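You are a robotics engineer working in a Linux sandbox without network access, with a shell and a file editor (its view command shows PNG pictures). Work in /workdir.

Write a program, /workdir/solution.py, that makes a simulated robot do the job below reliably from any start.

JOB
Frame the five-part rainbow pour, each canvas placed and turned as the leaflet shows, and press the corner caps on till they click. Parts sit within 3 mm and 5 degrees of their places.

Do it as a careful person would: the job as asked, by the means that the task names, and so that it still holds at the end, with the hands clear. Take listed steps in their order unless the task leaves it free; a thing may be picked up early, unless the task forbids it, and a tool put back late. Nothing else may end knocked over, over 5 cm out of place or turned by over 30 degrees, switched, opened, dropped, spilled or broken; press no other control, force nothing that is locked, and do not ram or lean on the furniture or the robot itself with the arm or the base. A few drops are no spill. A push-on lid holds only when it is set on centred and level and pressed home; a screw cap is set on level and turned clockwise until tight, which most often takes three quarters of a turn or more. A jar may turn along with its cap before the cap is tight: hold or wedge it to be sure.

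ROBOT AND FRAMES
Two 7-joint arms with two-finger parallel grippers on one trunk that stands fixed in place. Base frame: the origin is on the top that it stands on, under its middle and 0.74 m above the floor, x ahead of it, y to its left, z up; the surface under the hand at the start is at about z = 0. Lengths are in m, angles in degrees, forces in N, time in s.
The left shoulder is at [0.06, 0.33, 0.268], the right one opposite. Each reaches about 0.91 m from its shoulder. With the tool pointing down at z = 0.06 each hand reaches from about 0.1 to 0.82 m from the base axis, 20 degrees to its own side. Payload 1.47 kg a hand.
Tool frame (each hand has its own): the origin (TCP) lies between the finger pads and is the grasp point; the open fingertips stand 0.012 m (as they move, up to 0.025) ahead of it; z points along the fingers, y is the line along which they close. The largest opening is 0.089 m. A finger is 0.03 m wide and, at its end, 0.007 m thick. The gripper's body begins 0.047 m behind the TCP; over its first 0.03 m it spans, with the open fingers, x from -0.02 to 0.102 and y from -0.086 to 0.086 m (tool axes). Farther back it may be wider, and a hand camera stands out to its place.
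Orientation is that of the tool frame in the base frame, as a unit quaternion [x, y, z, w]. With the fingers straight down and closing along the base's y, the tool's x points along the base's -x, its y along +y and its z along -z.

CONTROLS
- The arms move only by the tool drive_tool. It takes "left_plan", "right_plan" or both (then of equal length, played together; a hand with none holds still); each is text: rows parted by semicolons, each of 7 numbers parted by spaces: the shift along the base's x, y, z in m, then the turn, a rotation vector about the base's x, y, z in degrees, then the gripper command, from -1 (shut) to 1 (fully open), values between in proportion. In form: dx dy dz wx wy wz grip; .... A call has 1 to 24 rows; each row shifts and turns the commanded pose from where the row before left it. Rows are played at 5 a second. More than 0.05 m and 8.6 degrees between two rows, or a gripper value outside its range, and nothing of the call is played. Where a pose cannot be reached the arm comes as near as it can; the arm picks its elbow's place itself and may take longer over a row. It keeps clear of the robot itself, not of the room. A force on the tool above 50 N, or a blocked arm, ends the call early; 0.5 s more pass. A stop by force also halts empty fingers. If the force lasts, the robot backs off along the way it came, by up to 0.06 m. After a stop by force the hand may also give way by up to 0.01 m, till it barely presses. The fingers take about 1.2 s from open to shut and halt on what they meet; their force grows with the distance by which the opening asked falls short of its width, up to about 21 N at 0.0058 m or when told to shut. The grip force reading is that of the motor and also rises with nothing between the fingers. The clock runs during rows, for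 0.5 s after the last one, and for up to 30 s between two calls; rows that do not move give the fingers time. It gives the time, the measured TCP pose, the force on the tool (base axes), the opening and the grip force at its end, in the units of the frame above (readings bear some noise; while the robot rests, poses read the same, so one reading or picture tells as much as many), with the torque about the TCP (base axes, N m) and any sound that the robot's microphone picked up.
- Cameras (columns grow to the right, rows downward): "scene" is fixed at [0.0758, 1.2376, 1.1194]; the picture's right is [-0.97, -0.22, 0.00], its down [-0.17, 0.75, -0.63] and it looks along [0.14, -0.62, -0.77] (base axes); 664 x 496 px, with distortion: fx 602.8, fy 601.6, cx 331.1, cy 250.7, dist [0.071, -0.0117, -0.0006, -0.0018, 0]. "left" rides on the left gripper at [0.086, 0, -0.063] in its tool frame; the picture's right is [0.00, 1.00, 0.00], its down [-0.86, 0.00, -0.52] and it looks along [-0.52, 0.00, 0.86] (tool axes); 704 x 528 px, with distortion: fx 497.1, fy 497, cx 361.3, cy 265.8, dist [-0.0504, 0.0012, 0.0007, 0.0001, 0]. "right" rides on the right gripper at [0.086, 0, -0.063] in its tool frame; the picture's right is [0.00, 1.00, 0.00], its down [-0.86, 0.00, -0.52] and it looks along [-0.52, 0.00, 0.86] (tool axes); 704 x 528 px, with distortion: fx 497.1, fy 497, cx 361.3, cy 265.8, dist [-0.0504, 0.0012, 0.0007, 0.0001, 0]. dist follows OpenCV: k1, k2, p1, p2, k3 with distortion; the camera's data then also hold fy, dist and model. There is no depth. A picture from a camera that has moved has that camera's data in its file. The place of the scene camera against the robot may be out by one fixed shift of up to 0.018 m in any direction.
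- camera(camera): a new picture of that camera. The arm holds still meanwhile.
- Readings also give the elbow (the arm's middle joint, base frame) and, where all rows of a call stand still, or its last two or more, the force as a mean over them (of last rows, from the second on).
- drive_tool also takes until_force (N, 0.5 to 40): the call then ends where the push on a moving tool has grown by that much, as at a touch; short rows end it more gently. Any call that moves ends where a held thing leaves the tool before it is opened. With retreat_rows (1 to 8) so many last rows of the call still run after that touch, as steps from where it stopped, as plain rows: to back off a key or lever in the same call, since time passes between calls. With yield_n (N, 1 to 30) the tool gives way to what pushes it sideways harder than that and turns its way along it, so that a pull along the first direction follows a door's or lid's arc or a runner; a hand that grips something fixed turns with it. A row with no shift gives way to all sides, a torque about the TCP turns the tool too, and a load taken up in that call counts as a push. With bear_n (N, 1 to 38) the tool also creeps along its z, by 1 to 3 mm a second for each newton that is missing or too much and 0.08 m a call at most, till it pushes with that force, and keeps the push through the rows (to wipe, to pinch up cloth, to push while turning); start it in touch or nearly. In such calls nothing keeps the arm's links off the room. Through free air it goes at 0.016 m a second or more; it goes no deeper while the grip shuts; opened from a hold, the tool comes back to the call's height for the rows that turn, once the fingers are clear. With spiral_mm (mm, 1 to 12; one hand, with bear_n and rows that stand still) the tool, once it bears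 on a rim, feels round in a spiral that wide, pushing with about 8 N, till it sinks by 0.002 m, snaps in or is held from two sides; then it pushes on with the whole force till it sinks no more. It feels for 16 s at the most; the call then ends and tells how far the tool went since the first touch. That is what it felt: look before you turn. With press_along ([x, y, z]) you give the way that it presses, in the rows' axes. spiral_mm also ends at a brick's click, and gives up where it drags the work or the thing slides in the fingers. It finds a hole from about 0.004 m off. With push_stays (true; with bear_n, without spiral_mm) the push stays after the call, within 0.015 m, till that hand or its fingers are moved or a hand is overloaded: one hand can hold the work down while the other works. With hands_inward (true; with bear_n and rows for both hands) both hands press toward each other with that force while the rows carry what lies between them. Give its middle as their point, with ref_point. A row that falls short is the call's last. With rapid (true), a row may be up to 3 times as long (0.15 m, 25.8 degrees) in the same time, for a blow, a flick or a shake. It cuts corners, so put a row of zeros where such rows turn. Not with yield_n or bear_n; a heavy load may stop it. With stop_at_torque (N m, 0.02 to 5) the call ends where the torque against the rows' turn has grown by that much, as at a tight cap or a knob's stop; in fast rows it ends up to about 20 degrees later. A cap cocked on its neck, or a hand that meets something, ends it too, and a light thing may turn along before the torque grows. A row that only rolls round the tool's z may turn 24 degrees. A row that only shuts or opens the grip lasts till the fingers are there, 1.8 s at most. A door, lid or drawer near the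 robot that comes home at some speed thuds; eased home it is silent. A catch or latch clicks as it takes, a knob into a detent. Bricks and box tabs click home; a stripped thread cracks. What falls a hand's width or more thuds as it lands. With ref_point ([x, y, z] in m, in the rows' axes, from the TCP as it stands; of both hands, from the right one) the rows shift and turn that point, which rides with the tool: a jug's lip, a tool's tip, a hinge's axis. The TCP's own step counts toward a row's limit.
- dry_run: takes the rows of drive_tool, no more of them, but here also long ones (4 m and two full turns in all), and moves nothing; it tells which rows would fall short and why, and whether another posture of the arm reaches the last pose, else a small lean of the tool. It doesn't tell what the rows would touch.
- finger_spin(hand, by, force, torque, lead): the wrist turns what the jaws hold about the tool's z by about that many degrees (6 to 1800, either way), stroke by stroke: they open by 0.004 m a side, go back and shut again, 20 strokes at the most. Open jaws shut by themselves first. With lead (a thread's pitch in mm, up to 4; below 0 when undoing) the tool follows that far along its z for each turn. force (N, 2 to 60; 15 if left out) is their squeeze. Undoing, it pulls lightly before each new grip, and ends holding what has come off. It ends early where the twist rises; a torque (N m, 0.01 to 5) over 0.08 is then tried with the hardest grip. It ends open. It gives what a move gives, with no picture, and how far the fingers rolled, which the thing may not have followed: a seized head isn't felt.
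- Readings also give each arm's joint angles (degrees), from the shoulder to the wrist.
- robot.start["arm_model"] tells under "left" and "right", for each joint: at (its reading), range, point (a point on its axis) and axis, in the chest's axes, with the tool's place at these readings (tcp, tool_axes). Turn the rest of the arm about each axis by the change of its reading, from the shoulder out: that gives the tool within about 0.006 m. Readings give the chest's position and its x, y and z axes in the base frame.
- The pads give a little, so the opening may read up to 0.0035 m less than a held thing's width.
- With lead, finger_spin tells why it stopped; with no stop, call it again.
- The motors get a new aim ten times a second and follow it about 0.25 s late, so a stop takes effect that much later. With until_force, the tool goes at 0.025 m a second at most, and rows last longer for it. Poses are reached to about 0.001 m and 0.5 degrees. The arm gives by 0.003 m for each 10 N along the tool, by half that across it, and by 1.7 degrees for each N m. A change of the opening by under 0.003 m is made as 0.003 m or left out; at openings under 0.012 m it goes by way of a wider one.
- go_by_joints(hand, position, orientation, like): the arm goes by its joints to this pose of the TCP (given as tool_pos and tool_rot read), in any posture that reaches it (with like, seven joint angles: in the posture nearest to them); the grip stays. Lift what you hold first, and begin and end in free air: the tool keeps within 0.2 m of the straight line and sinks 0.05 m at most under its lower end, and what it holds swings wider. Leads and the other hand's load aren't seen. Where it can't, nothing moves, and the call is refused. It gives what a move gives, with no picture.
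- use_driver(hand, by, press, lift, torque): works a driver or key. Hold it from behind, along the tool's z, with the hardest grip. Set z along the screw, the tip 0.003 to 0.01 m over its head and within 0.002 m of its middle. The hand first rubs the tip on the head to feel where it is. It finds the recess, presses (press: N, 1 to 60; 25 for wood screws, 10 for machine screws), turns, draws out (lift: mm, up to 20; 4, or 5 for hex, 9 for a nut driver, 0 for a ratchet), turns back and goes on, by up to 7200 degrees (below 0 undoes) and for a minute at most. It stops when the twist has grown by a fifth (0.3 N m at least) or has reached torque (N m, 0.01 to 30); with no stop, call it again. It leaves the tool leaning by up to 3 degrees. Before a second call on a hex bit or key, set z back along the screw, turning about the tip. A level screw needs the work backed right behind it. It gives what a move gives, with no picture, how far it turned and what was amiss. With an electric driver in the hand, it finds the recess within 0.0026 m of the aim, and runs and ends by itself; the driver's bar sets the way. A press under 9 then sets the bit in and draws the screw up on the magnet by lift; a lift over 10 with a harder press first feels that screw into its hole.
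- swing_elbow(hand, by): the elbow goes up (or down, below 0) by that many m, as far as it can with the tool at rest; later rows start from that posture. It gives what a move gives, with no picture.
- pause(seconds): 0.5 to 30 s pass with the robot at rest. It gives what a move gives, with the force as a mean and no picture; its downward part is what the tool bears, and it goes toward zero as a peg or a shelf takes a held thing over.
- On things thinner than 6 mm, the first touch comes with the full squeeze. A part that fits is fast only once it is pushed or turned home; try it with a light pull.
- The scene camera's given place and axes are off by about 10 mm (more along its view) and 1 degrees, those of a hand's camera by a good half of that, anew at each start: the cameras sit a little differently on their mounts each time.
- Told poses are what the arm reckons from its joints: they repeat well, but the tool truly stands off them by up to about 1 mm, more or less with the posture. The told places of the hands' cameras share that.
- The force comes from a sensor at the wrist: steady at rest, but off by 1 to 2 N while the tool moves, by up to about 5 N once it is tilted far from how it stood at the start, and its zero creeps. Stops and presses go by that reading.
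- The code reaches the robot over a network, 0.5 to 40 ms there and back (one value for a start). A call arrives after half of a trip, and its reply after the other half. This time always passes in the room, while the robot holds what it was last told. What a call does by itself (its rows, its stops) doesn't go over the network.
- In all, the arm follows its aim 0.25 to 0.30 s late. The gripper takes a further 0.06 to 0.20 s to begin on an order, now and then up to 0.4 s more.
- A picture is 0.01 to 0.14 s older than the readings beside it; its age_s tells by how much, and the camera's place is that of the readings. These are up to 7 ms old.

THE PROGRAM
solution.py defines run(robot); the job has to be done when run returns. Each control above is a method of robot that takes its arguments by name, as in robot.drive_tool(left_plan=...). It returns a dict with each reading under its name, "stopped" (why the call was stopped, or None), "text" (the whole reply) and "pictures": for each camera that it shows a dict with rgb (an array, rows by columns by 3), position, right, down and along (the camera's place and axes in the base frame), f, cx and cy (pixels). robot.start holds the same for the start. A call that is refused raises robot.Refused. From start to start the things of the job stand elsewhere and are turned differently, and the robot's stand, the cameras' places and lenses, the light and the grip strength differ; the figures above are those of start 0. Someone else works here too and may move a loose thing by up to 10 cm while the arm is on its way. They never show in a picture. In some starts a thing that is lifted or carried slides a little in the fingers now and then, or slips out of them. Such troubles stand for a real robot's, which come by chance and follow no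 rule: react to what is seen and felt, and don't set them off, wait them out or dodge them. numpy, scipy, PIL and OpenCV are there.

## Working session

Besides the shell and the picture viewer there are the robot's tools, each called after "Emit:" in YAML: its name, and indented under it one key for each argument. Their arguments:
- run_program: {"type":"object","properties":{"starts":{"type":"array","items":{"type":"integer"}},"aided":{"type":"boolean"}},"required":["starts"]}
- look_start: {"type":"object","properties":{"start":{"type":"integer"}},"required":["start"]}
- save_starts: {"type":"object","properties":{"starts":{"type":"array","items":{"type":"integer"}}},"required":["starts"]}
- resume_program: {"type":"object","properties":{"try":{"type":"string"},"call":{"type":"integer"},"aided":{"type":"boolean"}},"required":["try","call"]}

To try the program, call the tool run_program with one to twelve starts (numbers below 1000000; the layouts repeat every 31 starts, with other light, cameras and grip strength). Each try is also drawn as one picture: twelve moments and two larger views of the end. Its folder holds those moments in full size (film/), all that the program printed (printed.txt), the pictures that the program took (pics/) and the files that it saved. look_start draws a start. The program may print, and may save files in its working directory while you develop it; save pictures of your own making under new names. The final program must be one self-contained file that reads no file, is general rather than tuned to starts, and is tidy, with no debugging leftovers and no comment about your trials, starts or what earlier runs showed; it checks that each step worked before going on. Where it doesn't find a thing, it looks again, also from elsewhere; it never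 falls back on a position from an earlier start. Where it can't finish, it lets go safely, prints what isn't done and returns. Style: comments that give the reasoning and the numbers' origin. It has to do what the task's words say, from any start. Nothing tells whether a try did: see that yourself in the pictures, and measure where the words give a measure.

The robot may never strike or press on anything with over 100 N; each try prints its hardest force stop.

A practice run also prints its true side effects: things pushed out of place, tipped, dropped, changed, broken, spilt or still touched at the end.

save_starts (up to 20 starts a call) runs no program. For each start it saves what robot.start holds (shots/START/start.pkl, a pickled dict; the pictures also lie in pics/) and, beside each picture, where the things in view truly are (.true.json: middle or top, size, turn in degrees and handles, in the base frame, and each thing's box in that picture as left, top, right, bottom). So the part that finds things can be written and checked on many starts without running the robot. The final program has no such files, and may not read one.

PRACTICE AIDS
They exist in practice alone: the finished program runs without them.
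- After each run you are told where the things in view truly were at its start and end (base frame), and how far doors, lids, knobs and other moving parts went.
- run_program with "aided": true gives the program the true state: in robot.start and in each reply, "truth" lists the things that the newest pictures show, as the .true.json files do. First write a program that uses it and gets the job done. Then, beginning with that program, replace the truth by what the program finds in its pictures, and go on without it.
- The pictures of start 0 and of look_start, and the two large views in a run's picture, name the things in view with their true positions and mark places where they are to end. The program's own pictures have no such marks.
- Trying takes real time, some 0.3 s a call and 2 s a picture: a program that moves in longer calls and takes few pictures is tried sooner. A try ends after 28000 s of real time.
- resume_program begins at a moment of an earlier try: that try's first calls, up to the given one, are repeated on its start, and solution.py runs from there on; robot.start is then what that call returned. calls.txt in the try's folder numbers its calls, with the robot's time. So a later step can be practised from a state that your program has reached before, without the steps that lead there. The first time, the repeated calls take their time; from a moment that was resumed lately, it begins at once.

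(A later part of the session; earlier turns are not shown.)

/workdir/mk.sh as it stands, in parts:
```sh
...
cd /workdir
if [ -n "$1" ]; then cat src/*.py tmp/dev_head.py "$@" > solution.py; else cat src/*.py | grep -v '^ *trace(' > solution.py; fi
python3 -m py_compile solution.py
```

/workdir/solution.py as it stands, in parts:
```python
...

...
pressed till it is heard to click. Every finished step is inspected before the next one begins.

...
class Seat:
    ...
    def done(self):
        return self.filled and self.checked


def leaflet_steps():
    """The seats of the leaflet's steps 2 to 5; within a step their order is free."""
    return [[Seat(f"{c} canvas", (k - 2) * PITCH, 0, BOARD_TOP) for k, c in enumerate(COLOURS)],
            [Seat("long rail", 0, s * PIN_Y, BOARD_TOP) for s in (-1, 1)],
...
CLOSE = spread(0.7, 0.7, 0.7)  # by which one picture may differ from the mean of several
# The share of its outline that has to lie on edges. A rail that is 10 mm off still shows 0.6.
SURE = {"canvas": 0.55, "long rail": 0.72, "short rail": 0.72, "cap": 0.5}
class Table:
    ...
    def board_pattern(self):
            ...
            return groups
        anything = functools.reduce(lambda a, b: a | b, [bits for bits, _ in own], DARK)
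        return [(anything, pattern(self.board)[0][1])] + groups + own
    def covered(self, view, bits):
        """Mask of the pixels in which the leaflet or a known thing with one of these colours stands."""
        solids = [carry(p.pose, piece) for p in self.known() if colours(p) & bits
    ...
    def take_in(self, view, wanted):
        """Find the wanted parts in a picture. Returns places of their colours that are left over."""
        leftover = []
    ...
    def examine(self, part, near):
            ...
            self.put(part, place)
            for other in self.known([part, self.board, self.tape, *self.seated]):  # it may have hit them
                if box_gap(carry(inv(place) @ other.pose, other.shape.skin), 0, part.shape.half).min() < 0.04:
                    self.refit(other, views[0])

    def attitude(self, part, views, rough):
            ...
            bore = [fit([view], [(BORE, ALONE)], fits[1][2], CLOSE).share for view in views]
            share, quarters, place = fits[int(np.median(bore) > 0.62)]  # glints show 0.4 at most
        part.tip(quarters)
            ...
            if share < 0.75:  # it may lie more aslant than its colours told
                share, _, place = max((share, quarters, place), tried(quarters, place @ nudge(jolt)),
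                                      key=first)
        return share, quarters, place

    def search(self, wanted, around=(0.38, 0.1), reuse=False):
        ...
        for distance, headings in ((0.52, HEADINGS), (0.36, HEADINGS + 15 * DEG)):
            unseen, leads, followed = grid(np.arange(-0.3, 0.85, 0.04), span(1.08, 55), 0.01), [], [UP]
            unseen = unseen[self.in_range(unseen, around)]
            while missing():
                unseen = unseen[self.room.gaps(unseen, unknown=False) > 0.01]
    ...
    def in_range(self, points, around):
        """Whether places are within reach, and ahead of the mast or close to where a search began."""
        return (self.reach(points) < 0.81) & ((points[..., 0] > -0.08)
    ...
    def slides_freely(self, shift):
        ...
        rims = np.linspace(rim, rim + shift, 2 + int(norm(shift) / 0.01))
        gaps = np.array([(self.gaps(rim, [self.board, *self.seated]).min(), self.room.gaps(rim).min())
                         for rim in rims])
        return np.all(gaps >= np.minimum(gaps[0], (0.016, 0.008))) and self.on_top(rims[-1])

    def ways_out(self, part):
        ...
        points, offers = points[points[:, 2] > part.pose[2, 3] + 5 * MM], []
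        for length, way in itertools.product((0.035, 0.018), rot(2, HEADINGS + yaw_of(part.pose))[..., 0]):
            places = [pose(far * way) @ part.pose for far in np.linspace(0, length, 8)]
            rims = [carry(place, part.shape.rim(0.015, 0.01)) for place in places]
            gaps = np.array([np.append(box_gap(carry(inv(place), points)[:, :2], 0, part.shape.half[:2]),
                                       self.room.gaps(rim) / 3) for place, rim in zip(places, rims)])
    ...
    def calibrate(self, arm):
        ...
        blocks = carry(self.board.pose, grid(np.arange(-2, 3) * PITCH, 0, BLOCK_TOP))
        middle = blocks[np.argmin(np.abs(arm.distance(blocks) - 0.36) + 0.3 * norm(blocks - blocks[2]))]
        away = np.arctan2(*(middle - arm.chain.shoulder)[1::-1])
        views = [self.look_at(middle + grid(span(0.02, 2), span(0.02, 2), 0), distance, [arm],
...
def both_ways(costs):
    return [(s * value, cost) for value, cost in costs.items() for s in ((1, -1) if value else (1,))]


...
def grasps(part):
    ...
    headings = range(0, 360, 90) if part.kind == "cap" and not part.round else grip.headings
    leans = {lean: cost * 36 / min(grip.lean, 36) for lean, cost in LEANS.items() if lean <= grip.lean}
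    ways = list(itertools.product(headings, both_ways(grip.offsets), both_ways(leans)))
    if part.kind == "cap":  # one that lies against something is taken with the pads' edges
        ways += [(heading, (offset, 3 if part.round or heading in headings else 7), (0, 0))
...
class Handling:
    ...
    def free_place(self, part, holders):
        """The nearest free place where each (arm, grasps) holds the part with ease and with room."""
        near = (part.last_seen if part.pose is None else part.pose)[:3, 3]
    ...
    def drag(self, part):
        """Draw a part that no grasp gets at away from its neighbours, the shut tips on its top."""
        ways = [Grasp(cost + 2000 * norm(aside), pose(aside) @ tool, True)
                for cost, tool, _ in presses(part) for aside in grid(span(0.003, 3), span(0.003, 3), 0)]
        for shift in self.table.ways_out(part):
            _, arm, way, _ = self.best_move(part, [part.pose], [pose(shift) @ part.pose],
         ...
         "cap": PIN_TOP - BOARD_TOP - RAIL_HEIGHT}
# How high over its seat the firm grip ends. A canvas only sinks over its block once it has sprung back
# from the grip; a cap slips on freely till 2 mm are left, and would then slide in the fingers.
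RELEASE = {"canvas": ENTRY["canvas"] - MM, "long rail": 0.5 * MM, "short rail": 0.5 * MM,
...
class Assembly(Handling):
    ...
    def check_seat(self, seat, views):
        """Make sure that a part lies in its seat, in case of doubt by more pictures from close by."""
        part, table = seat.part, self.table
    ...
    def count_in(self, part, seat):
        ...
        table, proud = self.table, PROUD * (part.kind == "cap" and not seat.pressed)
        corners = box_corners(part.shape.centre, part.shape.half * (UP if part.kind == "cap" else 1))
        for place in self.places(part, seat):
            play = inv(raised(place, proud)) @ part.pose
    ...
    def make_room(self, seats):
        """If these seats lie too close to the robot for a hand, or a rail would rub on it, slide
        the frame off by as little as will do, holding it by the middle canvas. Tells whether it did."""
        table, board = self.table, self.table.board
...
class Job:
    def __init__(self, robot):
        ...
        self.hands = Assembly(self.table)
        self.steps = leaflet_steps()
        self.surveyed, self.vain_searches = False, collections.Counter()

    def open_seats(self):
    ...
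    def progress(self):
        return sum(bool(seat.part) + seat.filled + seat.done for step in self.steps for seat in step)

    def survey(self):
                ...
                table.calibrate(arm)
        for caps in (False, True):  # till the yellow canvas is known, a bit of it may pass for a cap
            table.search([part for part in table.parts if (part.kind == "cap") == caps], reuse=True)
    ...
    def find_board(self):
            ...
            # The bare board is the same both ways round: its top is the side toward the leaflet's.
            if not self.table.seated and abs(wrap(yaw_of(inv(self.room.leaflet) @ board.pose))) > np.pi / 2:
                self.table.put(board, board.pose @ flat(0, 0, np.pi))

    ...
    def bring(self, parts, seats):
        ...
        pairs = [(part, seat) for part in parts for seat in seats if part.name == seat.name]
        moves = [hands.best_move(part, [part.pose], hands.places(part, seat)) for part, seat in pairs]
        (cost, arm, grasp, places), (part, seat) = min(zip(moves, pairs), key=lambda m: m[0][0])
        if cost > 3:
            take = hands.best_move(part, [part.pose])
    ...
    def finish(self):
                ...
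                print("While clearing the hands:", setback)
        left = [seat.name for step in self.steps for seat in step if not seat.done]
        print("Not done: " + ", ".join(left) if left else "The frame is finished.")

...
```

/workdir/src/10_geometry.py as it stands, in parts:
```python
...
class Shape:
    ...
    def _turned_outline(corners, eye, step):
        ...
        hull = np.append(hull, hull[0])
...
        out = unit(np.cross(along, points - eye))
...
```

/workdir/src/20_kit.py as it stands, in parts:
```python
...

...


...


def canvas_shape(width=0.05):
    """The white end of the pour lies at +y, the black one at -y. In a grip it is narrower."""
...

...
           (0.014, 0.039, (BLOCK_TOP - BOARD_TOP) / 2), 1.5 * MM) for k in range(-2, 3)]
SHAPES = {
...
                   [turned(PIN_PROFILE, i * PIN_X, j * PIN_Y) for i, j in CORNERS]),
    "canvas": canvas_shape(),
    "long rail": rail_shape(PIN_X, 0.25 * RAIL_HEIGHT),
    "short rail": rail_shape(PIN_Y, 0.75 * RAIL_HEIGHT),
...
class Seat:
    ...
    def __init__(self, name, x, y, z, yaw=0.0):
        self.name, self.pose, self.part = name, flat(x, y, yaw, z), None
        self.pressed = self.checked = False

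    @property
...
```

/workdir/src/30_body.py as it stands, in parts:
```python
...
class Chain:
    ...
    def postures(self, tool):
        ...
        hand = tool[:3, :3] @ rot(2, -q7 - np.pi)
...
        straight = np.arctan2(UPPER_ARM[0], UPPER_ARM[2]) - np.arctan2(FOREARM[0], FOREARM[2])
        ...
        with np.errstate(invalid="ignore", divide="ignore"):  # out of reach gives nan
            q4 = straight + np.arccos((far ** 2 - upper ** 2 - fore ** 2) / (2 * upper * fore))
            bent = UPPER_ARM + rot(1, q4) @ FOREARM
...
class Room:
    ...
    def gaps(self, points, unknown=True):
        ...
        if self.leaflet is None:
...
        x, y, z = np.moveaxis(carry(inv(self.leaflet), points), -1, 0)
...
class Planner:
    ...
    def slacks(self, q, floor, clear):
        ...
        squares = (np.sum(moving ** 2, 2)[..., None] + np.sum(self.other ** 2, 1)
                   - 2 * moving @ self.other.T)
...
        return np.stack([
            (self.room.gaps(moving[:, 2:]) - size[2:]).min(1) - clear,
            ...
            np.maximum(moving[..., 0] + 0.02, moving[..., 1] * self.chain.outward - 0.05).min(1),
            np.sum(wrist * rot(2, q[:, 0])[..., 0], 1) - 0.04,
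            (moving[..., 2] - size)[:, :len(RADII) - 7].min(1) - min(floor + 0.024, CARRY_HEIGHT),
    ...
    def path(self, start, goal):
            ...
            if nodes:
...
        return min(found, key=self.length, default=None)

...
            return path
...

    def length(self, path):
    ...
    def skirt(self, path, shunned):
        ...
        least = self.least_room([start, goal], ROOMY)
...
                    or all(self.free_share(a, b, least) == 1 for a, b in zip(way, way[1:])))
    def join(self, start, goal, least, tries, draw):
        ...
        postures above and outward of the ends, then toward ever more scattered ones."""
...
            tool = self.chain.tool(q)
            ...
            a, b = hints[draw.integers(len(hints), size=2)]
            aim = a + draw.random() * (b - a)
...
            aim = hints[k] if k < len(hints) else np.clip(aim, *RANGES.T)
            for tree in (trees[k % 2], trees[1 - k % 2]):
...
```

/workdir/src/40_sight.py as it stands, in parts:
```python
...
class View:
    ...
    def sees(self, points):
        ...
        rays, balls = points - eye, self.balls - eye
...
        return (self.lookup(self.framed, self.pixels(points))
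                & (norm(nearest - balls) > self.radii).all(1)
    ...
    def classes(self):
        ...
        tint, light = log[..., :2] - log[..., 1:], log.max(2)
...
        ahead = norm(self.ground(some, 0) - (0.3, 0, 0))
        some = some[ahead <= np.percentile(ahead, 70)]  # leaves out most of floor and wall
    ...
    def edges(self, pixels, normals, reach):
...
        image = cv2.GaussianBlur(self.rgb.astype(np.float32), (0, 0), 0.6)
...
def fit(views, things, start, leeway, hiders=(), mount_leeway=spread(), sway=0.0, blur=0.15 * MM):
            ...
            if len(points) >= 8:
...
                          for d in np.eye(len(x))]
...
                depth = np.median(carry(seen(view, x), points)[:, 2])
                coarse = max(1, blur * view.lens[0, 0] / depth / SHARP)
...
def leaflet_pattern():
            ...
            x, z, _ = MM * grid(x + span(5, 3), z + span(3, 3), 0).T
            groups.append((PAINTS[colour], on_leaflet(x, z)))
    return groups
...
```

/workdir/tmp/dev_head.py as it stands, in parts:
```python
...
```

```bash
cd /workdir && cat > src/00_head.py <<'E'
"""Frames the five-part rainbow pour in the leaflet's order: canvases, long rails, short rails, caps.

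The two hands' cameras find the leaflet, the board and the parts by their colours, and measure them
by their outlines. Each part is measured again before it is picked up and once more in the fingers,
in one picture with its seat. Rails and caps are eased onto the pins by feel, and each cap is pressed
till it is heard to click. Every finished step is inspected before the next one begins.

There is no fixed sequence of moves. Job.advance does whatever the known state of the table calls
for. A check that fails raises a Setback and marks the thing in doubt as lost, so a part that has
been moved, has slipped or has fallen over is looked for, set upright and brought anew.
"""
E
python3 - <<'E'
exec(open('tmp/ed.py').read())
f='/workdir/src/00_head.py'
sub(f,'''"""Frames the five-part rainbow pour in the leaflet's order: canvases, long rails, short rails, caps.''','''"""Frames the rainbow pour in the leaflet's order: canvases, long rails, short rails, corner caps.''')
sub(f,'''in one picture with its seat. Rails and caps are eased onto the pins by feel, and each cap is pressed
till it is heard to click.''','''in one picture with its seat. Rails and caps are eased onto the pins by feel, and each cap is
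pressed till it is heard to click.''')
# geometry
sub(10,'''def tilt_of(p):
    return np.arccos(np.clip(p[2, 2], -1, 1))


''','')
open('tmp/dev_head.py','a').write("def tilt_of(p): return np.arccos(np.clip(p[2, 2], -1, 1))\n")
sub(10,'''        run = np.append(0, np.cumsum(norm(np.diff(picture[hull], axis=0))))
        count = max(16, int(run[-1] / 1000 * seen[:, 2].mean() / step))
        at = (np.arange(count) + 0.5) / count * run[-1]
        points = np.stack([np.interp(at, run, corners[hull, k]) for k in range(3)], 1)
        along = np.diff(corners[hull], axis=0)[np.searchsorted(run, at) - 1]''','''        arc = np.append(0, np.cumsum(norm(np.diff(picture[hull], axis=0))))
        count = max(16, int(arc[-1] / 1000 * seen[:, 2].mean() / step))
        at = (np.arange(count) + 0.5) / count * arc[-1]
        points = np.stack([np.interp(at, arc, corners[hull, k]) for k in range(3)], 1)
        along = np.diff(corners[hull], axis=0)[np.searchsorted(arc, at) - 1]''')
# kit
sub(20,'''LEAFLET_CORNERS = np.array([(s * LEAFLET[0], y, z) for s in (-1, 1) for y, z in (
    (-LEAFLET[1], 0), (LEAFLET[1], 0), (LEAFLET[2] * np.tan(LEAFLET_LEAN) - LEAFLET[1], LEAFLET[2]))])
''','''

def on_leaflet(x, z):
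    """Points of the leaflet's leaning face, in the frame of its stand."""
    return np.stack(np.broadcast_arrays(x, z * np.tan(LEAFLET_LEAN) - LEAFLET[1], z), -1)


LEAFLET_CORNERS = np.vstack([grid(span(LEAFLET[0], 2), span(LEAFLET[1], 2), 0),
                             on_leaflet(span(LEAFLET[0], 2), LEAFLET[2])])
''')
sub(20,'''SHAPES = {
    "board": Shape([((0, 0, BOARD_TOP / 2), (0.195, 0.084, BOARD_TOP / 2), 0)]
                   + [((k * PITCH, 0, (BLOCK_TOP + BOARD_TOP) / 2),
                       (0.014, 0.039, (BLOCK_TOP - BOARD_TOP) / 2), 1.5 * MM) for k in range(-2, 3)],
''','''BLOCKS = [((k * PITCH, 0, (BLOCK_TOP + BOARD_TOP) / 2),
           (0.014, 0.039, (BLOCK_TOP - BOARD_TOP) / 2), 1.5 * MM) for k in range(-2, 3)]
SHAPES = {
    "board": Shape([((0, 0, BOARD_TOP / 2), (0.195, 0.084, BOARD_TOP / 2), 0)] + BLOCKS,
''')
# body
sub(30,'''        span = tool[:3, 3] - hand @ WRIST - self.shoulder
        upper, fore, line = norm(UPPER_ARM), norm(FOREARM), unit(span)''','''        wrist = tool[:3, 3] - hand @ WRIST - self.shoulder
        upper, fore, far, line = norm(UPPER_ARM), norm(FOREARM), norm(wrist), unit(wrist)''')
sub(30,"np.arccos((norm(span) ** 2 - upper","np.arccos((far ** 2 - upper")
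sub(30,'''            near = 0.28 - points[..., 0]
            return np.minimum(gap, np.maximum(points[..., 2] - LEAFLET[2], near)) if unknown else gap''','''            anywhere = np.maximum(points[..., 2] - LEAFLET[2], 0.28 - points[..., 0])
            return np.minimum(gap, anywhere) if unknown else gap''')
sub(30,'''                   - 2 * moving @ self.other.T)
''','''                   - 2 * moving @ self.other.T)
        wrist = balls[:, NEAR_HAND.start] - self.chain.shoulder
''')
sub(30,"np.sum((balls[:, NEAR_HAND.start] - self.chain.shoulder) * rot","np.sum(wrist * rot")
sub(30,'''                kept = [0]
                while kept[-1] < len(nodes) - 1:  # from each posture on to the farthest in sight
                    kept.append(next(k for k in range(len(nodes) - 1, kept[-1], -1) if k == kept[-1] + 1
                                     or self.free_share(nodes[kept[-1]], nodes[k], least) == 1))
                found.append([nodes[k] for k in kept])
        return min(found, key=self.length, default=None)
''','''                found.append(self.shortened(nodes, least))
        return min(found, key=self.length, default=None)

    def shortened(self, path, least):
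        """The path, going on from each posture to the farthest one that a free run leads to."""
        if len(path) <= 2:
            return path
        farthest = next(k for k in range(len(path) - 1, 0, -1)
                        if k == 1 or self.free_share(path[0], path[k], least) == 1)
        return path[:1] + self.shortened(path[farthest:], least)
''')
sub(30,'''        ways = sorted([path] + [[start, *two, goal] for two in itertools.product(*stations)], key=burden)
        return next(way for way in ways if way is path''','''        ways = [path] + [[start, *two, goal] for two in itertools.product(*stations)]
        return next(way for way in sorted(ways, key=burden) if way is path''')
sub(30,'''        hints = [start, goal]
        for (out, up), q in itertools.product(((0, .05), (.08, .05), (0, .16), (.16, .16)), hints[:2]):''','''        hints, lifts = [start, goal], ((0, 0.05), (0.08, 0.05), (0, 0.16), (0.16, 0.16))
        for (out, up), q in itertools.product(lifts, (start, goal)):''')
sub(30,'''            aim = a + draw.random() * (b - a) + draw.normal(size=7) * draw.random() * min(k / 100, 1.5)
''','''            aim = a + draw.random() * (b - a)
            aim = aim + draw.normal(size=7) * draw.random() * min(k / 100, 1.5)
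''')
# sight
sub(40,'''        nearest = np.clip(rays @ balls.T / norm(rays)[:, None] ** 2, 0, 1)[..., None] * rays[:, None]
''','''        along = np.clip(rays @ balls.T / norm(rays)[:, None] ** 2, 0, 1)
        nearest = along[..., None] * rays[:, None]
''')
sub(40,'''        rows, columns = np.nonzero((self.shown if self.shown.mean() > 0.05 else self.framed)[::4, ::4])
        some = 4 * np.stack([columns, rows], 1)
''','''        usable = self.shown if self.shown.mean() > 0.05 else self.framed
        some = 4 * np.argwhere(usable[::4, ::4])[:, ::-1]  # narrowed down to the bare table
''')
sub(40,'''"""The four clearest edges along each normal: how far off each is, and how clear (0 to 1)."""''','''"""The four clearest edges along each normal: how far off and how clear (0 to 1) each is."""''')
sub(40,'''                slopes = np.stack([np.sum((view.project(carry(seen(view, x + 0.01 * d), points))
                                           - pixels) * normals, 1) / 0.01 for d in np.eye(len(x))], 1)
''','''                nudged = [view.project(carry(seen(view, x + 0.01 * d), points))
                          for d in np.eye(len(x))]
                slopes = np.sum((np.array(nudged) - pixels) * normals, 2).T / 0.01
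''')
sub(40,"np.stack([x, z * np.tan(LEAFLET_LEAN) - LEAFLET[1], z], 1)))","on_leaflet(x, z)))")
sub(50,'''"""Make a move and check where it ended. Tells whether a touch that was asked for ended it."""''','''"""Make a move and check where it ended. Tells whether an expected touch ended it."""''')
E
./mk.sh; cat tmp/load.py; head -5 tmp/t4.py
```

```text
import glob,sys,pickle,time
sys.path.insert(0,'/workdir/tmp')
for _f in sorted(glob.glob('/workdir/src/*.py')): exec(compile(open(_f).read(),_f,'exec'))
np.set_printoptions(precision=3,suppress=True,linewidth=200)
import sys;sys.path.insert(0,'/workdir/tmp');exec(open('/workdir/tmp/off.py').read());U=spread(1,1,1,1,1,1)
import os,re
np.set_printoptions(precision=2,suppress=True,linewidth=200)
def mnt(m): return np.concatenate(between(np.eye(4),inv(MOUNT)@m))/U
E0=View.edges
```

```bash
cd /workdir && python3 - <<'E'
exec(open('tmp/ed.py').read())
sub(60,"# The share of its outline that has to lie on edges. A rail that is 10 mm off still shows 0.6.",
"# The share of its outline that has to lie on edges for a part to count as seen. A rail needs more\n# than the others: shifted along itself, it still has most of its outline on edges.")
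sub(60,'''"""Mask of the pixels in which the leaflet or a known thing with one of these colours stands."""''','''"""Mask of the leaflet and of the known things that have one of these colours."""''')
sub(60,'''"""Find the wanted parts in a picture. Returns places of their colours that are left over."""''','''"""Find the wanted parts in a picture. Returns the leftover places of their colours."""''')
sub(60,"functools.reduce(lambda a, b: a | b,","functools.reduce(operator.or_,")
sub(60,'''            for other in self.known([part, self.board, self.tape, *self.seated]):  # it may have hit them
                if box_gap(carry(inv(place) @ other.pose, other.shape.skin), 0, part.shape.half).min() < 0.04:
''','''            for other in self.known([part, self.board, self.tape, *self.seated]):
                skin = carry(inv(place) @ other.pose, other.shape.skin)
                if box_gap(skin, 0, part.shape.half).min() < 0.04:  # it may have been hit
''')
sub(60,"# glints show 0.4 at most","# more than a glint's arc")
sub(60,'''                share, _, place = max((share, quarters, place), tried(quarters, place @ nudge(jolt)),
                                      key=first)
''','''                jolted = tried(quarters, place @ nudge(jolt))
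                share, _, place = max((share, quarters, place), jolted, key=first)
''')
sub(60,'''            unseen, leads, followed = grid(np.arange(-0.3, 0.85, 0.04), span(1.08, 55), 0.01), [], [UP]
            unseen = unseen[self.in_range(unseen, around)]
''','''            unseen = grid(np.arange(-0.3, 0.85, 0.04), span(1.08, 55), 0.01)
            unseen, leads, followed = unseen[self.in_range(unseen, around)], [], [UP]
''')
sub(60,'''"""Whether places are within reach, and ahead of the mast or close to where a search began."""''','''"""Whether places are within reach, and ahead of the mast or near where a search began."""''')
sub(60,'''        gaps = np.array([(self.gaps(rim, [self.board, *self.seated]).min(), self.room.gaps(rim).min())
                         for rim in rims])
''','''        gaps = np.array([(self.gaps(rim, [self.board, *self.seated]).min(),
                          self.room.gaps(rim).min()) for rim in rims])
''')
sub(60,'''        for length, way in itertools.product((0.035, 0.018), rot(2, HEADINGS + yaw_of(part.pose))[..., 0]):
''','''        ways, half = rot(2, HEADINGS + yaw_of(part.pose))[..., 0], part.shape.half[:2]
        for length, way in itertools.product((0.035, 0.018), ways):
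''')
sub(60,"points)[:, :2], 0, part.shape.half[:2]),","points)[:, :2], 0, half),")
sub(60,'''        middle = blocks[np.argmin(np.abs(arm.distance(blocks) - 0.36) + 0.3 * norm(blocks - blocks[2]))]
''','''        unhandy = np.abs(arm.distance(blocks) - 0.36) + 0.3 * norm(blocks - blocks[2])
        middle = blocks[np.argmin(unhandy)]
''')
sub(70,'''    return [(s * value, cost) for value, cost in costs.items() for s in ((1, -1) if value else (1,))]
''','''    return [(sign * value, cost) for value, cost in costs.items()
            for sign in ((1, -1) if value else (1,))]
''')
sub(70,'''    leans = {lean: cost * 36 / min(grip.lean, 36) for lean, cost in LEANS.items() if lean <= grip.lean}
''','''    leans = {lean: cost * 36 / min(grip.lean, 36)
             for lean, cost in LEANS.items() if lean <= grip.lean}
''')
sub(70,"holds the part with ease and with room.","holds the part with ease and room.")
sub(70,'''        ways = [Grasp(cost + 2000 * norm(aside), pose(aside) @ tool, True)
                for cost, tool, _ in presses(part) for aside in grid(span(0.003, 3), span(0.003, 3), 0)]
''','''        offsets = grid(span(0.003, 3), span(0.003, 3), 0)
        ways = [Grasp(cost + 2000 * norm(offset), pose(offset) @ tool, True)
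                for cost, tool, _ in presses(part) for offset in offsets]
''')
sub(80,'''# How high over its seat the firm grip ends. A canvas only sinks over its block once it has sprung back
# from the grip; a cap slips on freely till 2 mm are left, and would then slide in the fingers.''','''# How high over its seat the firm grip ends. A canvas only sinks over its block once it has sprung
# back from the grip; a cap slips on freely till 2 mm are left, and would then slide in the fingers.''')
sub(80,'''"""Make sure that a part lies in its seat, in case of doubt by more pictures from close by."""''','''"""Make sure that a part lies in its seat, in doubt by more pictures from close by."""''')
sub(80,'''        corners = box_corners(part.shape.centre, part.shape.half * (UP if part.kind == "cap" else 1))
''','''        half = part.shape.half * (UP if part.kind == "cap" else 1)  # of a cap, its axis counts
        corners = box_corners(part.shape.centre, half)
''')
sub(80,'''        """If these seats lie too close to the robot for a hand, or a rail would rub on it, slide
        the frame off by as little as will do, holding it by the middle canvas. Tells whether it did."""''','''        """Slide the frame off the robot if it lies too close for a hand or a rail at these seats.

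        It goes by as little as will do, held by the middle canvas. Tells whether it was moved.
        """''')
sub(80,'''        return sum(bool(seat.part) + seat.filled + seat.done for step in self.steps for seat in step)''','''        return sum(bool(seat.part) + seat.filled + seat.done for seat in self.seats)''')
sub(80,'''        self.steps = leaflet_steps()
''','''        self.steps = leaflet_steps()
        self.seats = [seat for step in self.steps for seat in step]
''')
sub(80,"# till the yellow canvas is known, a bit of it may pass for a cap","# caps last: a bit of the yellow canvas might pass for one")
sub(80,'''            if not self.table.seated and abs(wrap(yaw_of(inv(self.room.leaflet) @ board.pose))) > np.pi / 2:
''','''            if not self.table.seated and board.pose[:3, 1] @ self.room.leaflet[:3, 1] < 0:
''')
sub(80,'''        moves = [hands.best_move(part, [part.pose], hands.places(part, seat)) for part, seat in pairs]
''','''        moves = [hands.best_move(part, [part.pose], hands.places(part, seat))
                 for part, seat in pairs]
''')
sub(80,'''        left = [seat.name for step in self.steps for seat in step if not seat.done]
''','''        left = [f"{seat.name} ({seat.lack})" for seat in self.seats if not seat.done]
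''')
sub(20,'''        return self.filled and self.checked
''','''        return self.filled and self.checked

    @property
    def lack(self):
        return "not inspected" if self.filled else "not clicked" if self.part else "not set in"
''')
E
./mk.sh; grep -n '.\{101,\}' solution.py; cat tmp/dry.py | head -60
```

```text
1578:                                       self.room.gaps(rim) / 3) for place, rim in zip(places, rims)])
import sys,glob,re;sys.path.insert(0,'/workdir/tmp')
exec(open('/workdir/tmp/load.py').read())
from lay import layout
import time,pickle
def tname(t): return t['name'].replace(' mini','').replace('frame ','').replace('corner ','').replace('backboard','board').replace('masking ','')
LOG=[]
def trace(*a):
    if a[0]=='==' and a[3]>3.5: LOG.append('%s %s%.1f'%(a[1][:5],a[2][0],a[3]))
    if a[0]=='== slide': LOG.append('SLIDE %s %d,%d'%(a[1][0],*a[2][:2]))
    if a[0]=='==' and a[1][:4]=='long' and a[4]>0: LOG.append('longoff%.1f'%a[4])
    if a[0]=='== relay': LOG.append('RELAY %s %s>%s'%(a[1][:5],a[2][0],a[3][0]))
class Fake:
    class Refused(Exception): pass
    def __init__(s,st): s.start=st;s.n=0
    def go_by_joints(s,hand,position,orientation,like):
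        s.n+=1
        if abs(like[4])>100 and position[2]<.14 and LOG[-1:]!=['flip']: LOG.append('flip')
        return {hand+'_tool_pos':position,hand+'_tool_rot':orientation,hand+'_joint angles':like,'stopped':None}
def pick(h,arm,part,grasp):
    arm.readings[arm.side+'_grip_width']=arm.opening=GRIPS[part.kind].loose;h.hover(arm,part,grasp,part.pose);arm.part,arm.hold=part,inv(grasp.tool);h.table.lose(part)
def lay(h,arm,place):
    p=arm.part;h.hover(arm,p,Grasp(0,inv(arm.hold)),place);arm.part=None;h.table.put(p,place);return p
def set_in(h,arm,seat,place):
    p=lay(h,arm,place);seat.part=p;h.table.seated[p]=inv(h.table.board.pose)@place
def press(h,seat):
    c,arm,way,_=h.best_move(seat.part,[seat.part.pose],ways=presses(seat.part))
    if arm is None: raise Setback('no press')
    r=norm((seat.part.pose[:3,3]-arm.chain.shoulder)[:2])
    if c>2.5 or r>.62: LOG.append('press %s%.1f/%.1f r%.2f'%(arm.side[0],c,way.cost,r))
    h.hover(arm,seat.part,way,seat.part.pose);seat.pressed=True
def insp(h,seats):
    for s in seats: s.checked=True
Assembly.inspect=insp
Assembly.check_board=lambda h,v:None;Arm.look=lambda a:None;Arm.grip=lambda a,w:None;Arm.withdraw=lambda a:None
def co(h,arm,p,g,o): arm.aim=p.pose@g.tool
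Assembly.close_on=co
def dr(a,g,**k): a.readings[a.side+'_tool_pos']=g[:3,3]
Arm.drive=dr
Assembly.pick=pick;Assembly.lay_down=lay;Assembly.set_in=set_in;Assembly.press=press
_sk=Planner.skirt
def sk(p,path,sh):
    w=_sk(p,path,sh);o=[]
    for way in (path,w):
        P=p.chain.links(np.vstack([np.linspace(a,b,40) for a,b in zip(way,way[1:])]))[-1][0];d=norm(np.diff(P,axis=0));o+=[100*d@sh(P[1:]),100*d.sum()]
    LOG.append('[%d/%d>%d/%d z%d]'%(*o,100*P[:,2].max()));return w
Planner.skirt=sk
_fo=Arm.follow
def fo(a,path,tool=None):
    if a.part and len(path)>1:
        P=a.chain.links(np.vstack([np.linspace(x,y,40) for x,y in zip(path,path[1:])]))[-1][0];d=norm(np.diff(P,axis=0))
        o=np.array([-cv2.pointPolygonTest(T.top,(float(x),float(y)),True) for x,y,_ in P])
        if o.max()>.015 or d.sum()>.9 or P[:,2].max()>.2: LOG.append('OUT %s %s out%d len%d z%d'%(a.part.name,a.side[0],100*o.max(),100*d.sum(),100*P[:,2].max()))
    return _fo(a,path,tool)
Arm.follow=fo
def fh(j,arm):
    if arm.part: arm.part.pose=arm.part.last_seen;arm.part=None
Job.free_hand=fh
for s in map(int,sys.argv[1:]) if sys.argv[1:] else range(31):
    st=pickle.load(open(f'/workdir/shots/{s}/start.pkl','rb'));j=Job(Fake(st));j.surveyed=True;T=j.table;LOG.clear();t0=time.process_time();L=flat(.70,.34,-88*DEG);worst=0
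    for t in layout(s):
```

```bash
cd /workdir && python3 - <<'E'
exec(open('tmp/ed.py').read())
sub(60,'''                                       self.room.gaps(rim) / 3) for place, rim in zip(places, rims)])''','''                                       self.room.gaps(rim) / 3)
                             for place, rim in zip(places, rims)])''')
import glob,re,collections
c=collections.Counter()
for f in sorted(glob.glob('runs/0[345]*/moves.txt')):
    L=open(f).read().split('\n');o=[]
    for i,l in enumerate(L):
        m=re.search(r' w ([\d.-]+) g [\d.]+ F \[([^\]]*)\] (\S*)',l)
        if m and m[3] and not m[3].startswith('stop'):
            c[m[3],round(float(m[1]),2)]+=1
            if 'snap' in m[3]:
                p=re.search(r'F \[([^\]]*)\]',L[i-1]);o.append('%.0f>%.0f'%(float(p[1].split(',')[2]),float(m[2].split(',')[2])))
    if o and f>'runs/04':print(f[5:-10],' '.join(o),end=' | ')
print();print(c)
E
grep -h 'did not click' runs/0[345]*/log.txt | wc -l; cat runs/0[45]*/log.txt | grep '^Setback' | sed 's/red\|green\|blue\|yellow\|purple//; s/left arm\|right arm/arm/; s/(.*hand)//' | cut -c1-80 | sort | uniq -c | sort -rn | head -30
```

```text
042_start25 20>23 19>22 15>23 | 043_start25 21>23 19>22 16>23 | 045_start31 17>21 13>17 22>28 13>20 | 045_start33 12>14 11>13 16>22 15>19 | 045_start34 15>19 24>30 9>14 21>26 | 045_start37 13>19 21>26 23>26 6>12 | 045_start57 17>21 12>15 15>18 22>26 | 045_start58 17>20 12>15 12>17 15>19 | 046_start46 24>28 22>25 21>26 12>20 | 046_start47 17>21 20>24 16>21 16>23 | 046_start48 11>16 13>17 20>23 14>16 | 046_start49 19>21 22>27 21>25 12>16 | 046_start50 18>20 14>19 10>15 16>20 | 046_start52 18>22 23>26 15>20 23>29 | 046_start53 27>31 12>15 16>19 14>17 | 046_start54 14>19 16>21 26>30 12>19 | 046_start59 23>26 25>30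 25>30 22>28 | 051_start31 17>21 17>21 22>27 16>19 | 051_start42 17>20 22>24 18>21 | 051_start59 26>30 26>30 22>25 24>29 | 051_start60 15>20 23>29 19>23 | 051_start61 25>30 23>26 21>25 8>13 | 051_start63 9>15 16>21 18>24 19>27 | 052_start42 22>29 | 053_start60 14>18 20>24 | 054_start64 8>12 23>26 19>21 15>22 | 054_start66 17>21 19>24 24>27 16>20 | 054_start67 21>26 24>26 18>21 16>20 | 054_start69 16>20 20>22 18>23 12>15 | 054_start70 24>28 21>26 16>21 16>20 | 054_start71 8>11 11>13 17>19 23>26 | 054_start72 16>20 12>18 23>27 21>29 | 054_start74 20>26 | 054_start75 21>26 17>22 25>29 21>25 | 054_start76 20>25 26>30 16>19 22>26 | 
Counter({('snap', 0.0): 205, ('thud', 0.0): 10, ('thud', 0.04): 1, ('thud', 0.03): 1, ('thud', 0.06): 1})
0
     46 Setback: no arm gets at the cap
     21 Setback: a cap is not to be found
     20 Setback: a cap is missing
     17 Setback: arm: stopped : the held thing left the tool; the commanded pose is now 
     10 Setback: the fingers did not close on the  canvas
      9 Setback: the fingers met something on their way down to the  canvas
      6 Setback: the cap is no longer where it was
      5 Setback: the short rail is no longer where it was
      5 Setback: the long rail is no longer where it was
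      5 Setback: the cap does not lie in the fingers as it should
      5 Setback: the  canvas is no longer where it was
      4 Setback: the  canvas is not seen to sit in its place
      3 Setback: the long rail does not go down into its place
      2 Setback: the left camera's pictures of the board do not agree
      2 Setback: the fingers did not close on the short rail
      1 Setback: the fingers did not close on the cap
      1 Setback: the cap is not seen to sit in its place
      1 Setback: the board is no longer where it was
      1 Setback: the arm cannot get at the cap
      1 Setback: arm: stopped in row 6 : the held thing left the tool; the commanded pos
      1 Setback: arm: stopped in row 5 : the held thing left the tool; the commanded pos
      1 Setback: arm: stopped in row 4 : the held thing left the tool; the commanded pos
```

```bash
cd /workdir && python3 - <<'E'
exec(open('tmp/ed.py').read())
sub(20,'''        self.pressed = self.checked = False
''','''        self.pressed, self.checked, self.vain_presses = False, False, 0
''')
sub(80,'''        place = self.sight(arm, on_board)
        outward =''','''        place, clicks = self.sight(arm, on_board), arm.clicks
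        outward =''')
sub(80,'''        seat.part, self.table.seated[part] = part, inv(self.table.board.pose) @ part.pose
        self.check_board(view)
''','''        seat.part, self.table.seated[part] = part, inv(self.table.board.pose) @ part.pose
        seat.pressed = arm.clicks > clicks  # a cap with an easy fit may have gone home already
        self.check_board(view)
''')
sub(80,'''        if arm.clicks == clicks:
            raise''','''        if arm.clicks == clicks:
            seat.vain_presses += 1
            self.check_seat(seat, [])
            raise''')
sub(80,'''        capped = [seat for seat in seats if seat.part]
''','''        capped = [seat for seat in seats if seat.part and (seat.vain_presses < 3 or not parts)]
''')
sub(80,'''        elif capped:
            hands.press(capped[0])
''','''        elif capped:  # a cap that will not click waits till the others are on
            hands.press(min(capped, key=lambda seat: seat.vain_presses))
''')
sub(80,'''            fallen = [part for part in parts if part.quarters or part.pose[2, 3] != 0]
''','''            fallen = [part for part in parts if part.quarters or part.pose[2, 3] != 0]
            seats = [seat for seat in seats if not seat.part]
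''')
sub(80,'''# Steps in a row without progress. Getting a cap out of a corner of the frame takes about 15, and
# setting it upright up to 7 more.
PATIENCE = 45''','''# Steps in a row without progress, a setback counting as three. The longest way back is that of a
# cap from a corner of the frame: some 15 steps to get it out, and up to 7 to set it upright.
PATIENCE = 75''')
sub(80,'''            job.hands.note_setback()
''','''            job.hands.note_setback()
            tries += 2
''')
s=open('tmp/e_drop.py').read().replace("SPOTS=[(-.167,.057,0,.034),","SPOTS=[").replace('range(16)','range(45)').replace('k==15','k==44');open('tmp/e_drop.py','w').write(s)
E
./mk.sh tmp/e_job.py tmp/e_drop.py; timeout 500 python3 tmp/dry.py 0 24 2>&1 | cut -c1-400
```

```text
0 cpu7/2 long  l4.5, OUT long rail l out-2 len54 z22, flip, [1/7>1/7 z12], [2/54>2/57 z12], [3/59>2/55 z13], [21/82>4/92 z14], OUT cap l out-10 len92 z14
24 cpu40/4 SLIDE r 10,-30, OUT red canvas l out-7 len51 z21, RELAY yello l>l, OUT long rail l out-1 len75 z22, longoff1.5, short l5.8, OUT short rail l out-1 len115 z26, flip, SLIDE r 130,-49, [2/38>1/38 z12], [6/28>1/31 z12], OUT cap l out2 len31 z12, [28/60>16/60 z13], cap l3.8, [2/38>2/38 z14]
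```

Emit:
resume_program:
  try: "054_start74"
  call: 303
  aided: true

```text
start 74: the program ran to its end; ended at 1412 s after 522 calls; force stops 0; side effects: none; picture: runs/058_start74/film.png
truly, at the start (base frame, m): frame backboard middle [0.305, -0.038, 0.02], turned -90.0 degrees; red mini canvas middle [0.59, -0.307, 0.008], turned -164.0 degrees; yellow mini canvas middle [0.32, 0.259, 0.008], turned -19.0 degrees; green mini canvas middle [0.41, -0.318, 0.008], turned -28.0 degrees; blue mini canvas middle [0.473, 0.22, 0.008], turned 177.0 degrees; purple mini canvas middle [0.424, 0.407, 0.008], turned -49.0 degrees; long frame rail middle [0.549, 0.15, 0.01], turned 90.0 degrees; short frame rail middle [0.111, 0.198, 0.01], turned 50.0 degrees; long frame rail middle [0.486, -0.052, 0.01], turned 93.0 degrees; short frame rail middle [0.136, 0.002, 0.01], turned 88.0 degrees; corner cap middle [0.478, -0.458, 0.008], turned 92.0 degrees; corner cap middle [0.328, -0.355, 0.008], turned 84.0 degrees; corner cap middle [0.495, -0.322, 0.008], turned -64.0 degrees; frame leaflet middle [0.689, 0.001, 0.133], turned -94.0 degrees
truly, at the end (base frame, m): frame backboard middle [0.305, -0.037, 0.02], turned -90.0 degrees; yellow mini canvas middle [0.306, 0.031, 0.019], turned -90.0 degrees; green mini canvas middle [0.305, -0.037, 0.019], turned -90.0 degrees; blue mini canvas middle [0.306, -0.105, 0.019], turned -90.0 degrees; purple mini canvas middle [0.306, -0.173, 0.019], turned -90.0 degrees; long frame rail middle [0.23, -0.037, 0.021], turned 90.0 degrees; short frame rail middle [0.305, -0.223, 0.021], turned 180.0 degrees; long frame rail middle [0.38, -0.037, 0.021], turned -90.0 degrees; corner cap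 middle [0.421, 0.019, 0.008], turned -152.0 degrees; corner cap middle [0.328, -0.355, 0.008], turned 84.0 degrees; corner cap middle [0.525, -0.144, 0.008], turned 15.0 degrees; frame leaflet middle [0.689, 0.001, 0.133], turned -94.0 degrees
SPOT 0.169 0 0 steps 2
SPOT -0.165 -0.056 45 steps 1
SPOT 0.01 -0.058 45 steps 1
SPOT 0.166 0.056 45 steps 25
SPOT 0.034 0.01 45 steps 13
```

```bash
cd /workdir && grep -v 'alone\|peck\|press\|above\| board \| seat \| hold \| pin \|advance\|match\| down ' runs/058_start74/log.txt | cut -c1-120
```

```text
resumed from /workdir/runs/054_start74/states.pkl
   v4 examined 0.93 1.50 [ 306.1  -206.39   20.24] 22.19 0.65
   v4 == relay cap right right [ 0.45 -0.3 ] 16.90
   v5 wide cap 0.54 0.80 [ 1.9  -4.15 -0.21]
   v6 slid 0.50 [-2.64 -0.   -4.73  0.   -0.3   0.  ]
SPOT 0.169 0 0 steps 2
   v7 wide cap 0.01 0.15 [-8.01 -7.21  0.02]
Traceback (most recent call last):
  File "solution.py", line 2450, in run
    (c,arm,g,pl),p=min(ms,key=lambda m:m[0][0]);H.pick(arm,p,g);H.hover(arm,p,g,pl[1]);arm.drive(pl[1]@inv(arm.hold));H.
                                                ~~~~~~^^^^^^^^^
  File "solution.py", line 1806, in pick
    self.remeasure(part, arm.look())
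    ~~~~~~~~~~~~~~^^^^^^^^^^^^^^^^^^
  File "solution.py", line 1782, in remeasure
    raise Setback(f"the {part.name} is no longer where it was")
<run_path>.Setback: the cap is no longer where it was
   v11 examined 0.80 2 [ 432.17 -316.24   -0.65] -156.51 0.33
SPOT -0.165 -0.056 45 steps 1
Traceback (most recent call last):
  File "solution.py", line 2450, in run
    (c,arm,g,pl),p=min(ms,key=lambda m:m[0][0]);H.pick(arm,p,g);H.hover(arm,p,g,pl[1]);arm.drive(pl[1]@inv(arm.hold));H.
                                                                ~~~~~~~^^^^^^^^^^^^^^^
  File "solution.py", line 1776, in hover
    arm.travel(stroke[0], over(place @ grasp.tool), self.table.over_board if small else None)
    ~~~~~~~~~~^^^^^^^^^^^^^^^^^^^^^^^^^^^^^^^^^^^^^^^^^^^^^^^^^^^^^^^^^^^^^^^^^^^^^^^^^^^^^^^
  File "solution.py", line 1139, in travel
    self.follow(self.planner().skirt(path, shunned) if shunned else path, tool)
    ~~~~~~~~~~~^^^^^^^^^^^^^^^^^^^^^^^^^^^^^^^^^^^^^^^^^^^^^^^^^^^^^^^^^^^^^^^^
  File "solution.py", line 1147, in follow
    self.leg(a, b, tool if b is path[-1] else None)
    ~~~~~~~~^^^^^^^^^^^^^^^^^^^^^^^^^^^^^^^^^^^^^^^
  File "solution.py", line 1170, in leg
    self.leg(a, (a + b) / 2)
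    ~~~~~~~~^^^^^^^^^^^^^^^^
  File "solution.py", line 1161, in leg
    return self.reach(goal, functools.partial(
           ~~~~~~~~~~^^^^^^^^^^^^^^^^^^^^^^^^^
  File "solution.py", line 1118, in reach
    raise Setback(f"{self.side} arm: {stop}")
<run_path>.Setback: right arm: stopped (right hand): the held thing left the tool; the commanded pose is now the measure
   v16 examined 0.91 1 [ 525.65 -144.26   -3.28] 18.70 0.88
SPOT 0.01 -0.058 45 steps 1
   v21 examined 0.76 1 [ 365.8  -204.97    3.79] 90.47 6.91
   v21 == relay purple canvas left left [0.45 0.22] 0.00
Setback: the fingers did not close on the purple canvas
   v26 examined 0.80 0 [ 306.33 -172.84   11.46] -89.99 0.81
   v26 wide cap 0.00 0.24 [-5.51  0.55  0.09]
   v26 == relay purple canvas right right [ 0.45 -0.3 ] 0.00
   v28 slid 0.98 [-0.01 -0.    3.61 -0.01 -0.24 -0.01]
   v32 examined 0.83 1 [ 364.89 -205.94    8.95] 90.88 1.79
   v32 == drag cap right [-9.24 15.45  0.  ] 9.90
   v36 examined 0.82 1 [ 361.36 -195.41    9.81] -70.06 0.42
   v36 == drag cap right [-6.14 16.92  0.  ] 0.00
   v40 examined 0.62 0 [ 359.72 -183.8     6.58] 154.00 8.88
   v40 == drag cap right [-2.44 34.91  0.  ] 0.00
   v44 examined 1.00 1 [ 359.68 -170.97    1.29] -92.40 5.91
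Setback: no arm gets at the cap
   v48 examined 0.87 1 [ 376.18 -168.59    9.22] -115.34 10.26
   v48 == relay cap left left [0.45 0.22] 15
   v49 wide cap 0.00 1.00 [-4.48 -5.23 -0.58]
   v54 examined 0.66 1 [ 360.73 -168.59    6.75] 177.71 3.23
   v54 == drag cap right [-8.37 15.94  0.  ] 0.00
Setback: right arm: it fell short of its aim
   v58 examined 0.79 1 [ 360.38 -162.22    9.06] -94.06 3.29
   v58 == drag cap right [-7.87 16.19  0.  ] 0.30
Setback: right arm: it fell short of its aim
   v62 examined 0.58 1 [ 360.98 -156.84    6.86] -93.76 3.91
   v62 == drag cap left [-14.96  10.     0.  ] 0.00
Setback: left arm: it fell short of its aim
   v66 examined 0.82 1.50 [ 354.02 -151.7     9.79] -89.40 0.43
   v66 == relay cap left left [0.45 0.22] 3.50
   v72 examined 0.83 1.50 [ 354.12 -152.08    9.65] -90.85 2.09
   v72 == relay cap left left [0.45 0.22] 8.90
   v73 wide cap 0.56 0.60 [-0.37  0.47  0.05]
   v74 slid 1.00 [ 2.43 -0.   -2.73  0.    1.45 -0.  ]
   v74 == purple canvas right 0.06 0.00
SPOT 0.166 0.056 45 steps 25
   v83 examined 0.85 2 [321.4  -69.69   9.82] -135.67 3.05
   v83 == relay green canvas left left [0.45 0.22] 0.50
Setback: the fingers did not close on the green canvas
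   v88 examined 0.91 0 [305.83 -37.15  11.43] -90.24 0.28
   v88 == relay green canvas right right [ 0.45 -0.3 ] 0.50
   v90 slid 0.41 [ 1.87 -0.   -1.09 -0.01  1.08 -0.  ]
   v94 examined 0.85 2 [322.43 -71.34  10.54] -149.72 2.33
   v94 == relay blue canvas left left [0.45 0.22] 0.50
Setback: the fingers did not close on the blue canvas
   v100 examined 0.76 0 [ 307.06 -105.27   10.98] -90.06 0.59
   v100 == relay blue canvas right right [ 0.47 -0.05] 0.50
   v102 slid 0.87 [ 0.16  0.    1.91 -0.03  2.01  0.01]
   v106 examined 0.83 2 [321.79 -70.14  10.08] -154.91 0.79
   v106 == relay cap left left [0.45 0.22] 0.00
Setback: left arm: stopped (left hand): the held thing left the tool; the commanded pose is now the measured one
   v111 examined 0.90 2 [421.4   18.63  -0.92] -80.43 0.84
   v111 == green canvas right 0.02 0.00
   v113 slid 0.81 [0.04 0.   0.11 0.02 0.55 0.  ]
   v114 slid 0.95 [ 0.4  -0.   -0.68  0.01  0.14 -0.01]
   v115 == blue canvas left 0.23 0.00
SPOT 0.034 0.01 45 steps 13
```

```bash
cd /workdir; grep -n 'advance' runs/058_start74/log.txt | grep 'v21 \|v26 \|v83 \|v88 \|v94 \|v100 '; awk '$0 ~ / w 0\.04[5-9]/ {print}' runs/058_start74/moves.txt | cut -c1-150 | head -40; echo; awk '$0 ~ / w 0\.04[5-9]/ {print}' runs/055_start74/moves.txt | cut -c1-150 | head
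```

```text
61:   v21 advance call 92 t 585.20
68:   v26 advance call 116 t 631.70
147:   v83 advance call 348 t 1110.80
153:   v88 advance call 370 t 1150.00
160:   v94 advance call 400 t 1202.40
166:   v100 advance call 424 t 1244.90
101 610.5 drive l [0.3063, -0.1727, 0.0457] w 0.0477 g 1.3 F [1.2, -2.5, 1.5]  
102 611.4 drive l [0.3052, -0.172, 0.0508] w 0.0472 g 0.8 F [-0.1, -1.6, 0.2]  stopped in row 3 (left hand): the held thing left the tool; the comman
103 613.1 drive l [0.3057, -0.172, 0.0644] w 0.0467 g 0.0 F [0.0, -0.6, 0.1]  
122 644.5 drive r [0.3064, -0.1727, 0.0455] w 0.0477 g 2.2 F [0.1, -1.0, 1.9]  
123 646.4 drive r [0.3062, -0.1723, 0.0648] w 0.0477 g 1.6 F [-0.2, 0.5, -0.7]  
319 1068.3 drive r [0.3055, -0.173, 0.0469] w 0.0477 g 1.9 F [-0.2, 0.6, 0.0]  
320 1069.5 drive r [0.3055, -0.173, 0.0469] w 0.0477 g 1.6 F [-0.5, 0.8, -0.3]  
321 1070.7 drive r [0.3056, -0.1729, 0.042] w 0.0477 g 2.2 F [0.0, 1.0, -0.2]  
357 1134.8 drive l [0.2858, -0.037, 0.0457] w 0.0477 g 1.8 F [-0.3, -2.6, 1.3]  
358 1135.7 drive l [0.2859, -0.0366, 0.0501] w 0.0477 g 1.8 F [0.2, -1.8, -0.2]  stopped in row 2 (left hand): the held thing left the tool; the comma
359 1137.4 drive l [0.286, -0.036, 0.0647] w 0.0467 g 0.1 F [0.0, -1.0, 0.3]  
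379 1171.8 drive r [0.2861, -0.037, 0.0458] w 0.0477 g 1.9 F [-1.6, 1.2, 1.1]  
380 1173.8 drive r [0.2862, -0.0375, 0.0657] w 0.0477 g 1.7 F [-0.4, 0.5, -0.3]  
409 1226.0 drive l [0.286, -0.105, 0.0456] w 0.0477 g 1.9 F [-0.1, -0.8, 1.2]  
410 1228.0 drive l [0.2853, -0.1051, 0.0661] w 0.048 g 1.5 F [-0.1, -0.9, 0.1]  
430 1259.5 drive r [0.2864, -0.1047, 0.045] w 0.0477 g 1.4 F [-0.2, 0.6, 0.8]  
431 1261.4 drive r [0.2862, -0.105, 0.0661] w 0.0477 g 1.8 F [0.1, 1.0, -0.2]  
495 1373.0 drive r [0.3057, -0.0361, 0.0464] w 0.0477 g 3.1 F [-0.2, 2.9, 0.4]  
496 1374.2 drive r [0.3055, -0.0362, 0.0463] w 0.0477 g 1.8 F [-0.6, 2.5, 0.4]  
497 1375.4 drive r [0.3053, -0.0367, 0.0422] w 0.048 g 3.3 F [0.1, 2.3, 2.2]  
517 1406.5 drive l [0.3054, -0.1045, 0.0472] w 0.0477 g 1.7 F [-0.2, 0.1, 0.4]  
518 1407.7 drive l [0.3055, -0.1047, 0.0473] w 0.0472 g 1.9 F [-0.2, 0.4, 0.2]  
519 1408.9 drive l [0.306, -0.105, 0.0421] w 0.048 g 2.9 F [0.2, -0.3, 0.5]  

33 495.7 drive l [0.3056, 0.0987, 0.0445] w 0.0477 g 1.6 F [0.4, 2.1, 0.7]  
34 496.2 drive l [0.306, 0.0985, 0.046] w 0.0477 g 1.8 F [-0.5, 1.0, -0.6]  stopped in row 1 (left hand): the held thing left the tool; the comman
35 498.2 drive l [0.3055, 0.0985, 0.0647] w 0.048 g 2.5 F [-0.1, -0.4, -0.2]  
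166 746.0 drive l [0.3055, 0.0988, 0.0469] w 0.048 g 1.9 F [0.0, -0.9, 0.1]  
167 747.2 drive l [0.3055, 0.0988, 0.047] w 0.048 g 1.7 F [-0.1, -0.9, 0.0]  
168 748.4 drive l [0.3055, 0.0988, 0.0422] w 0.048 g 1.2 F [-0.1, -1.0, 0.2]  
```

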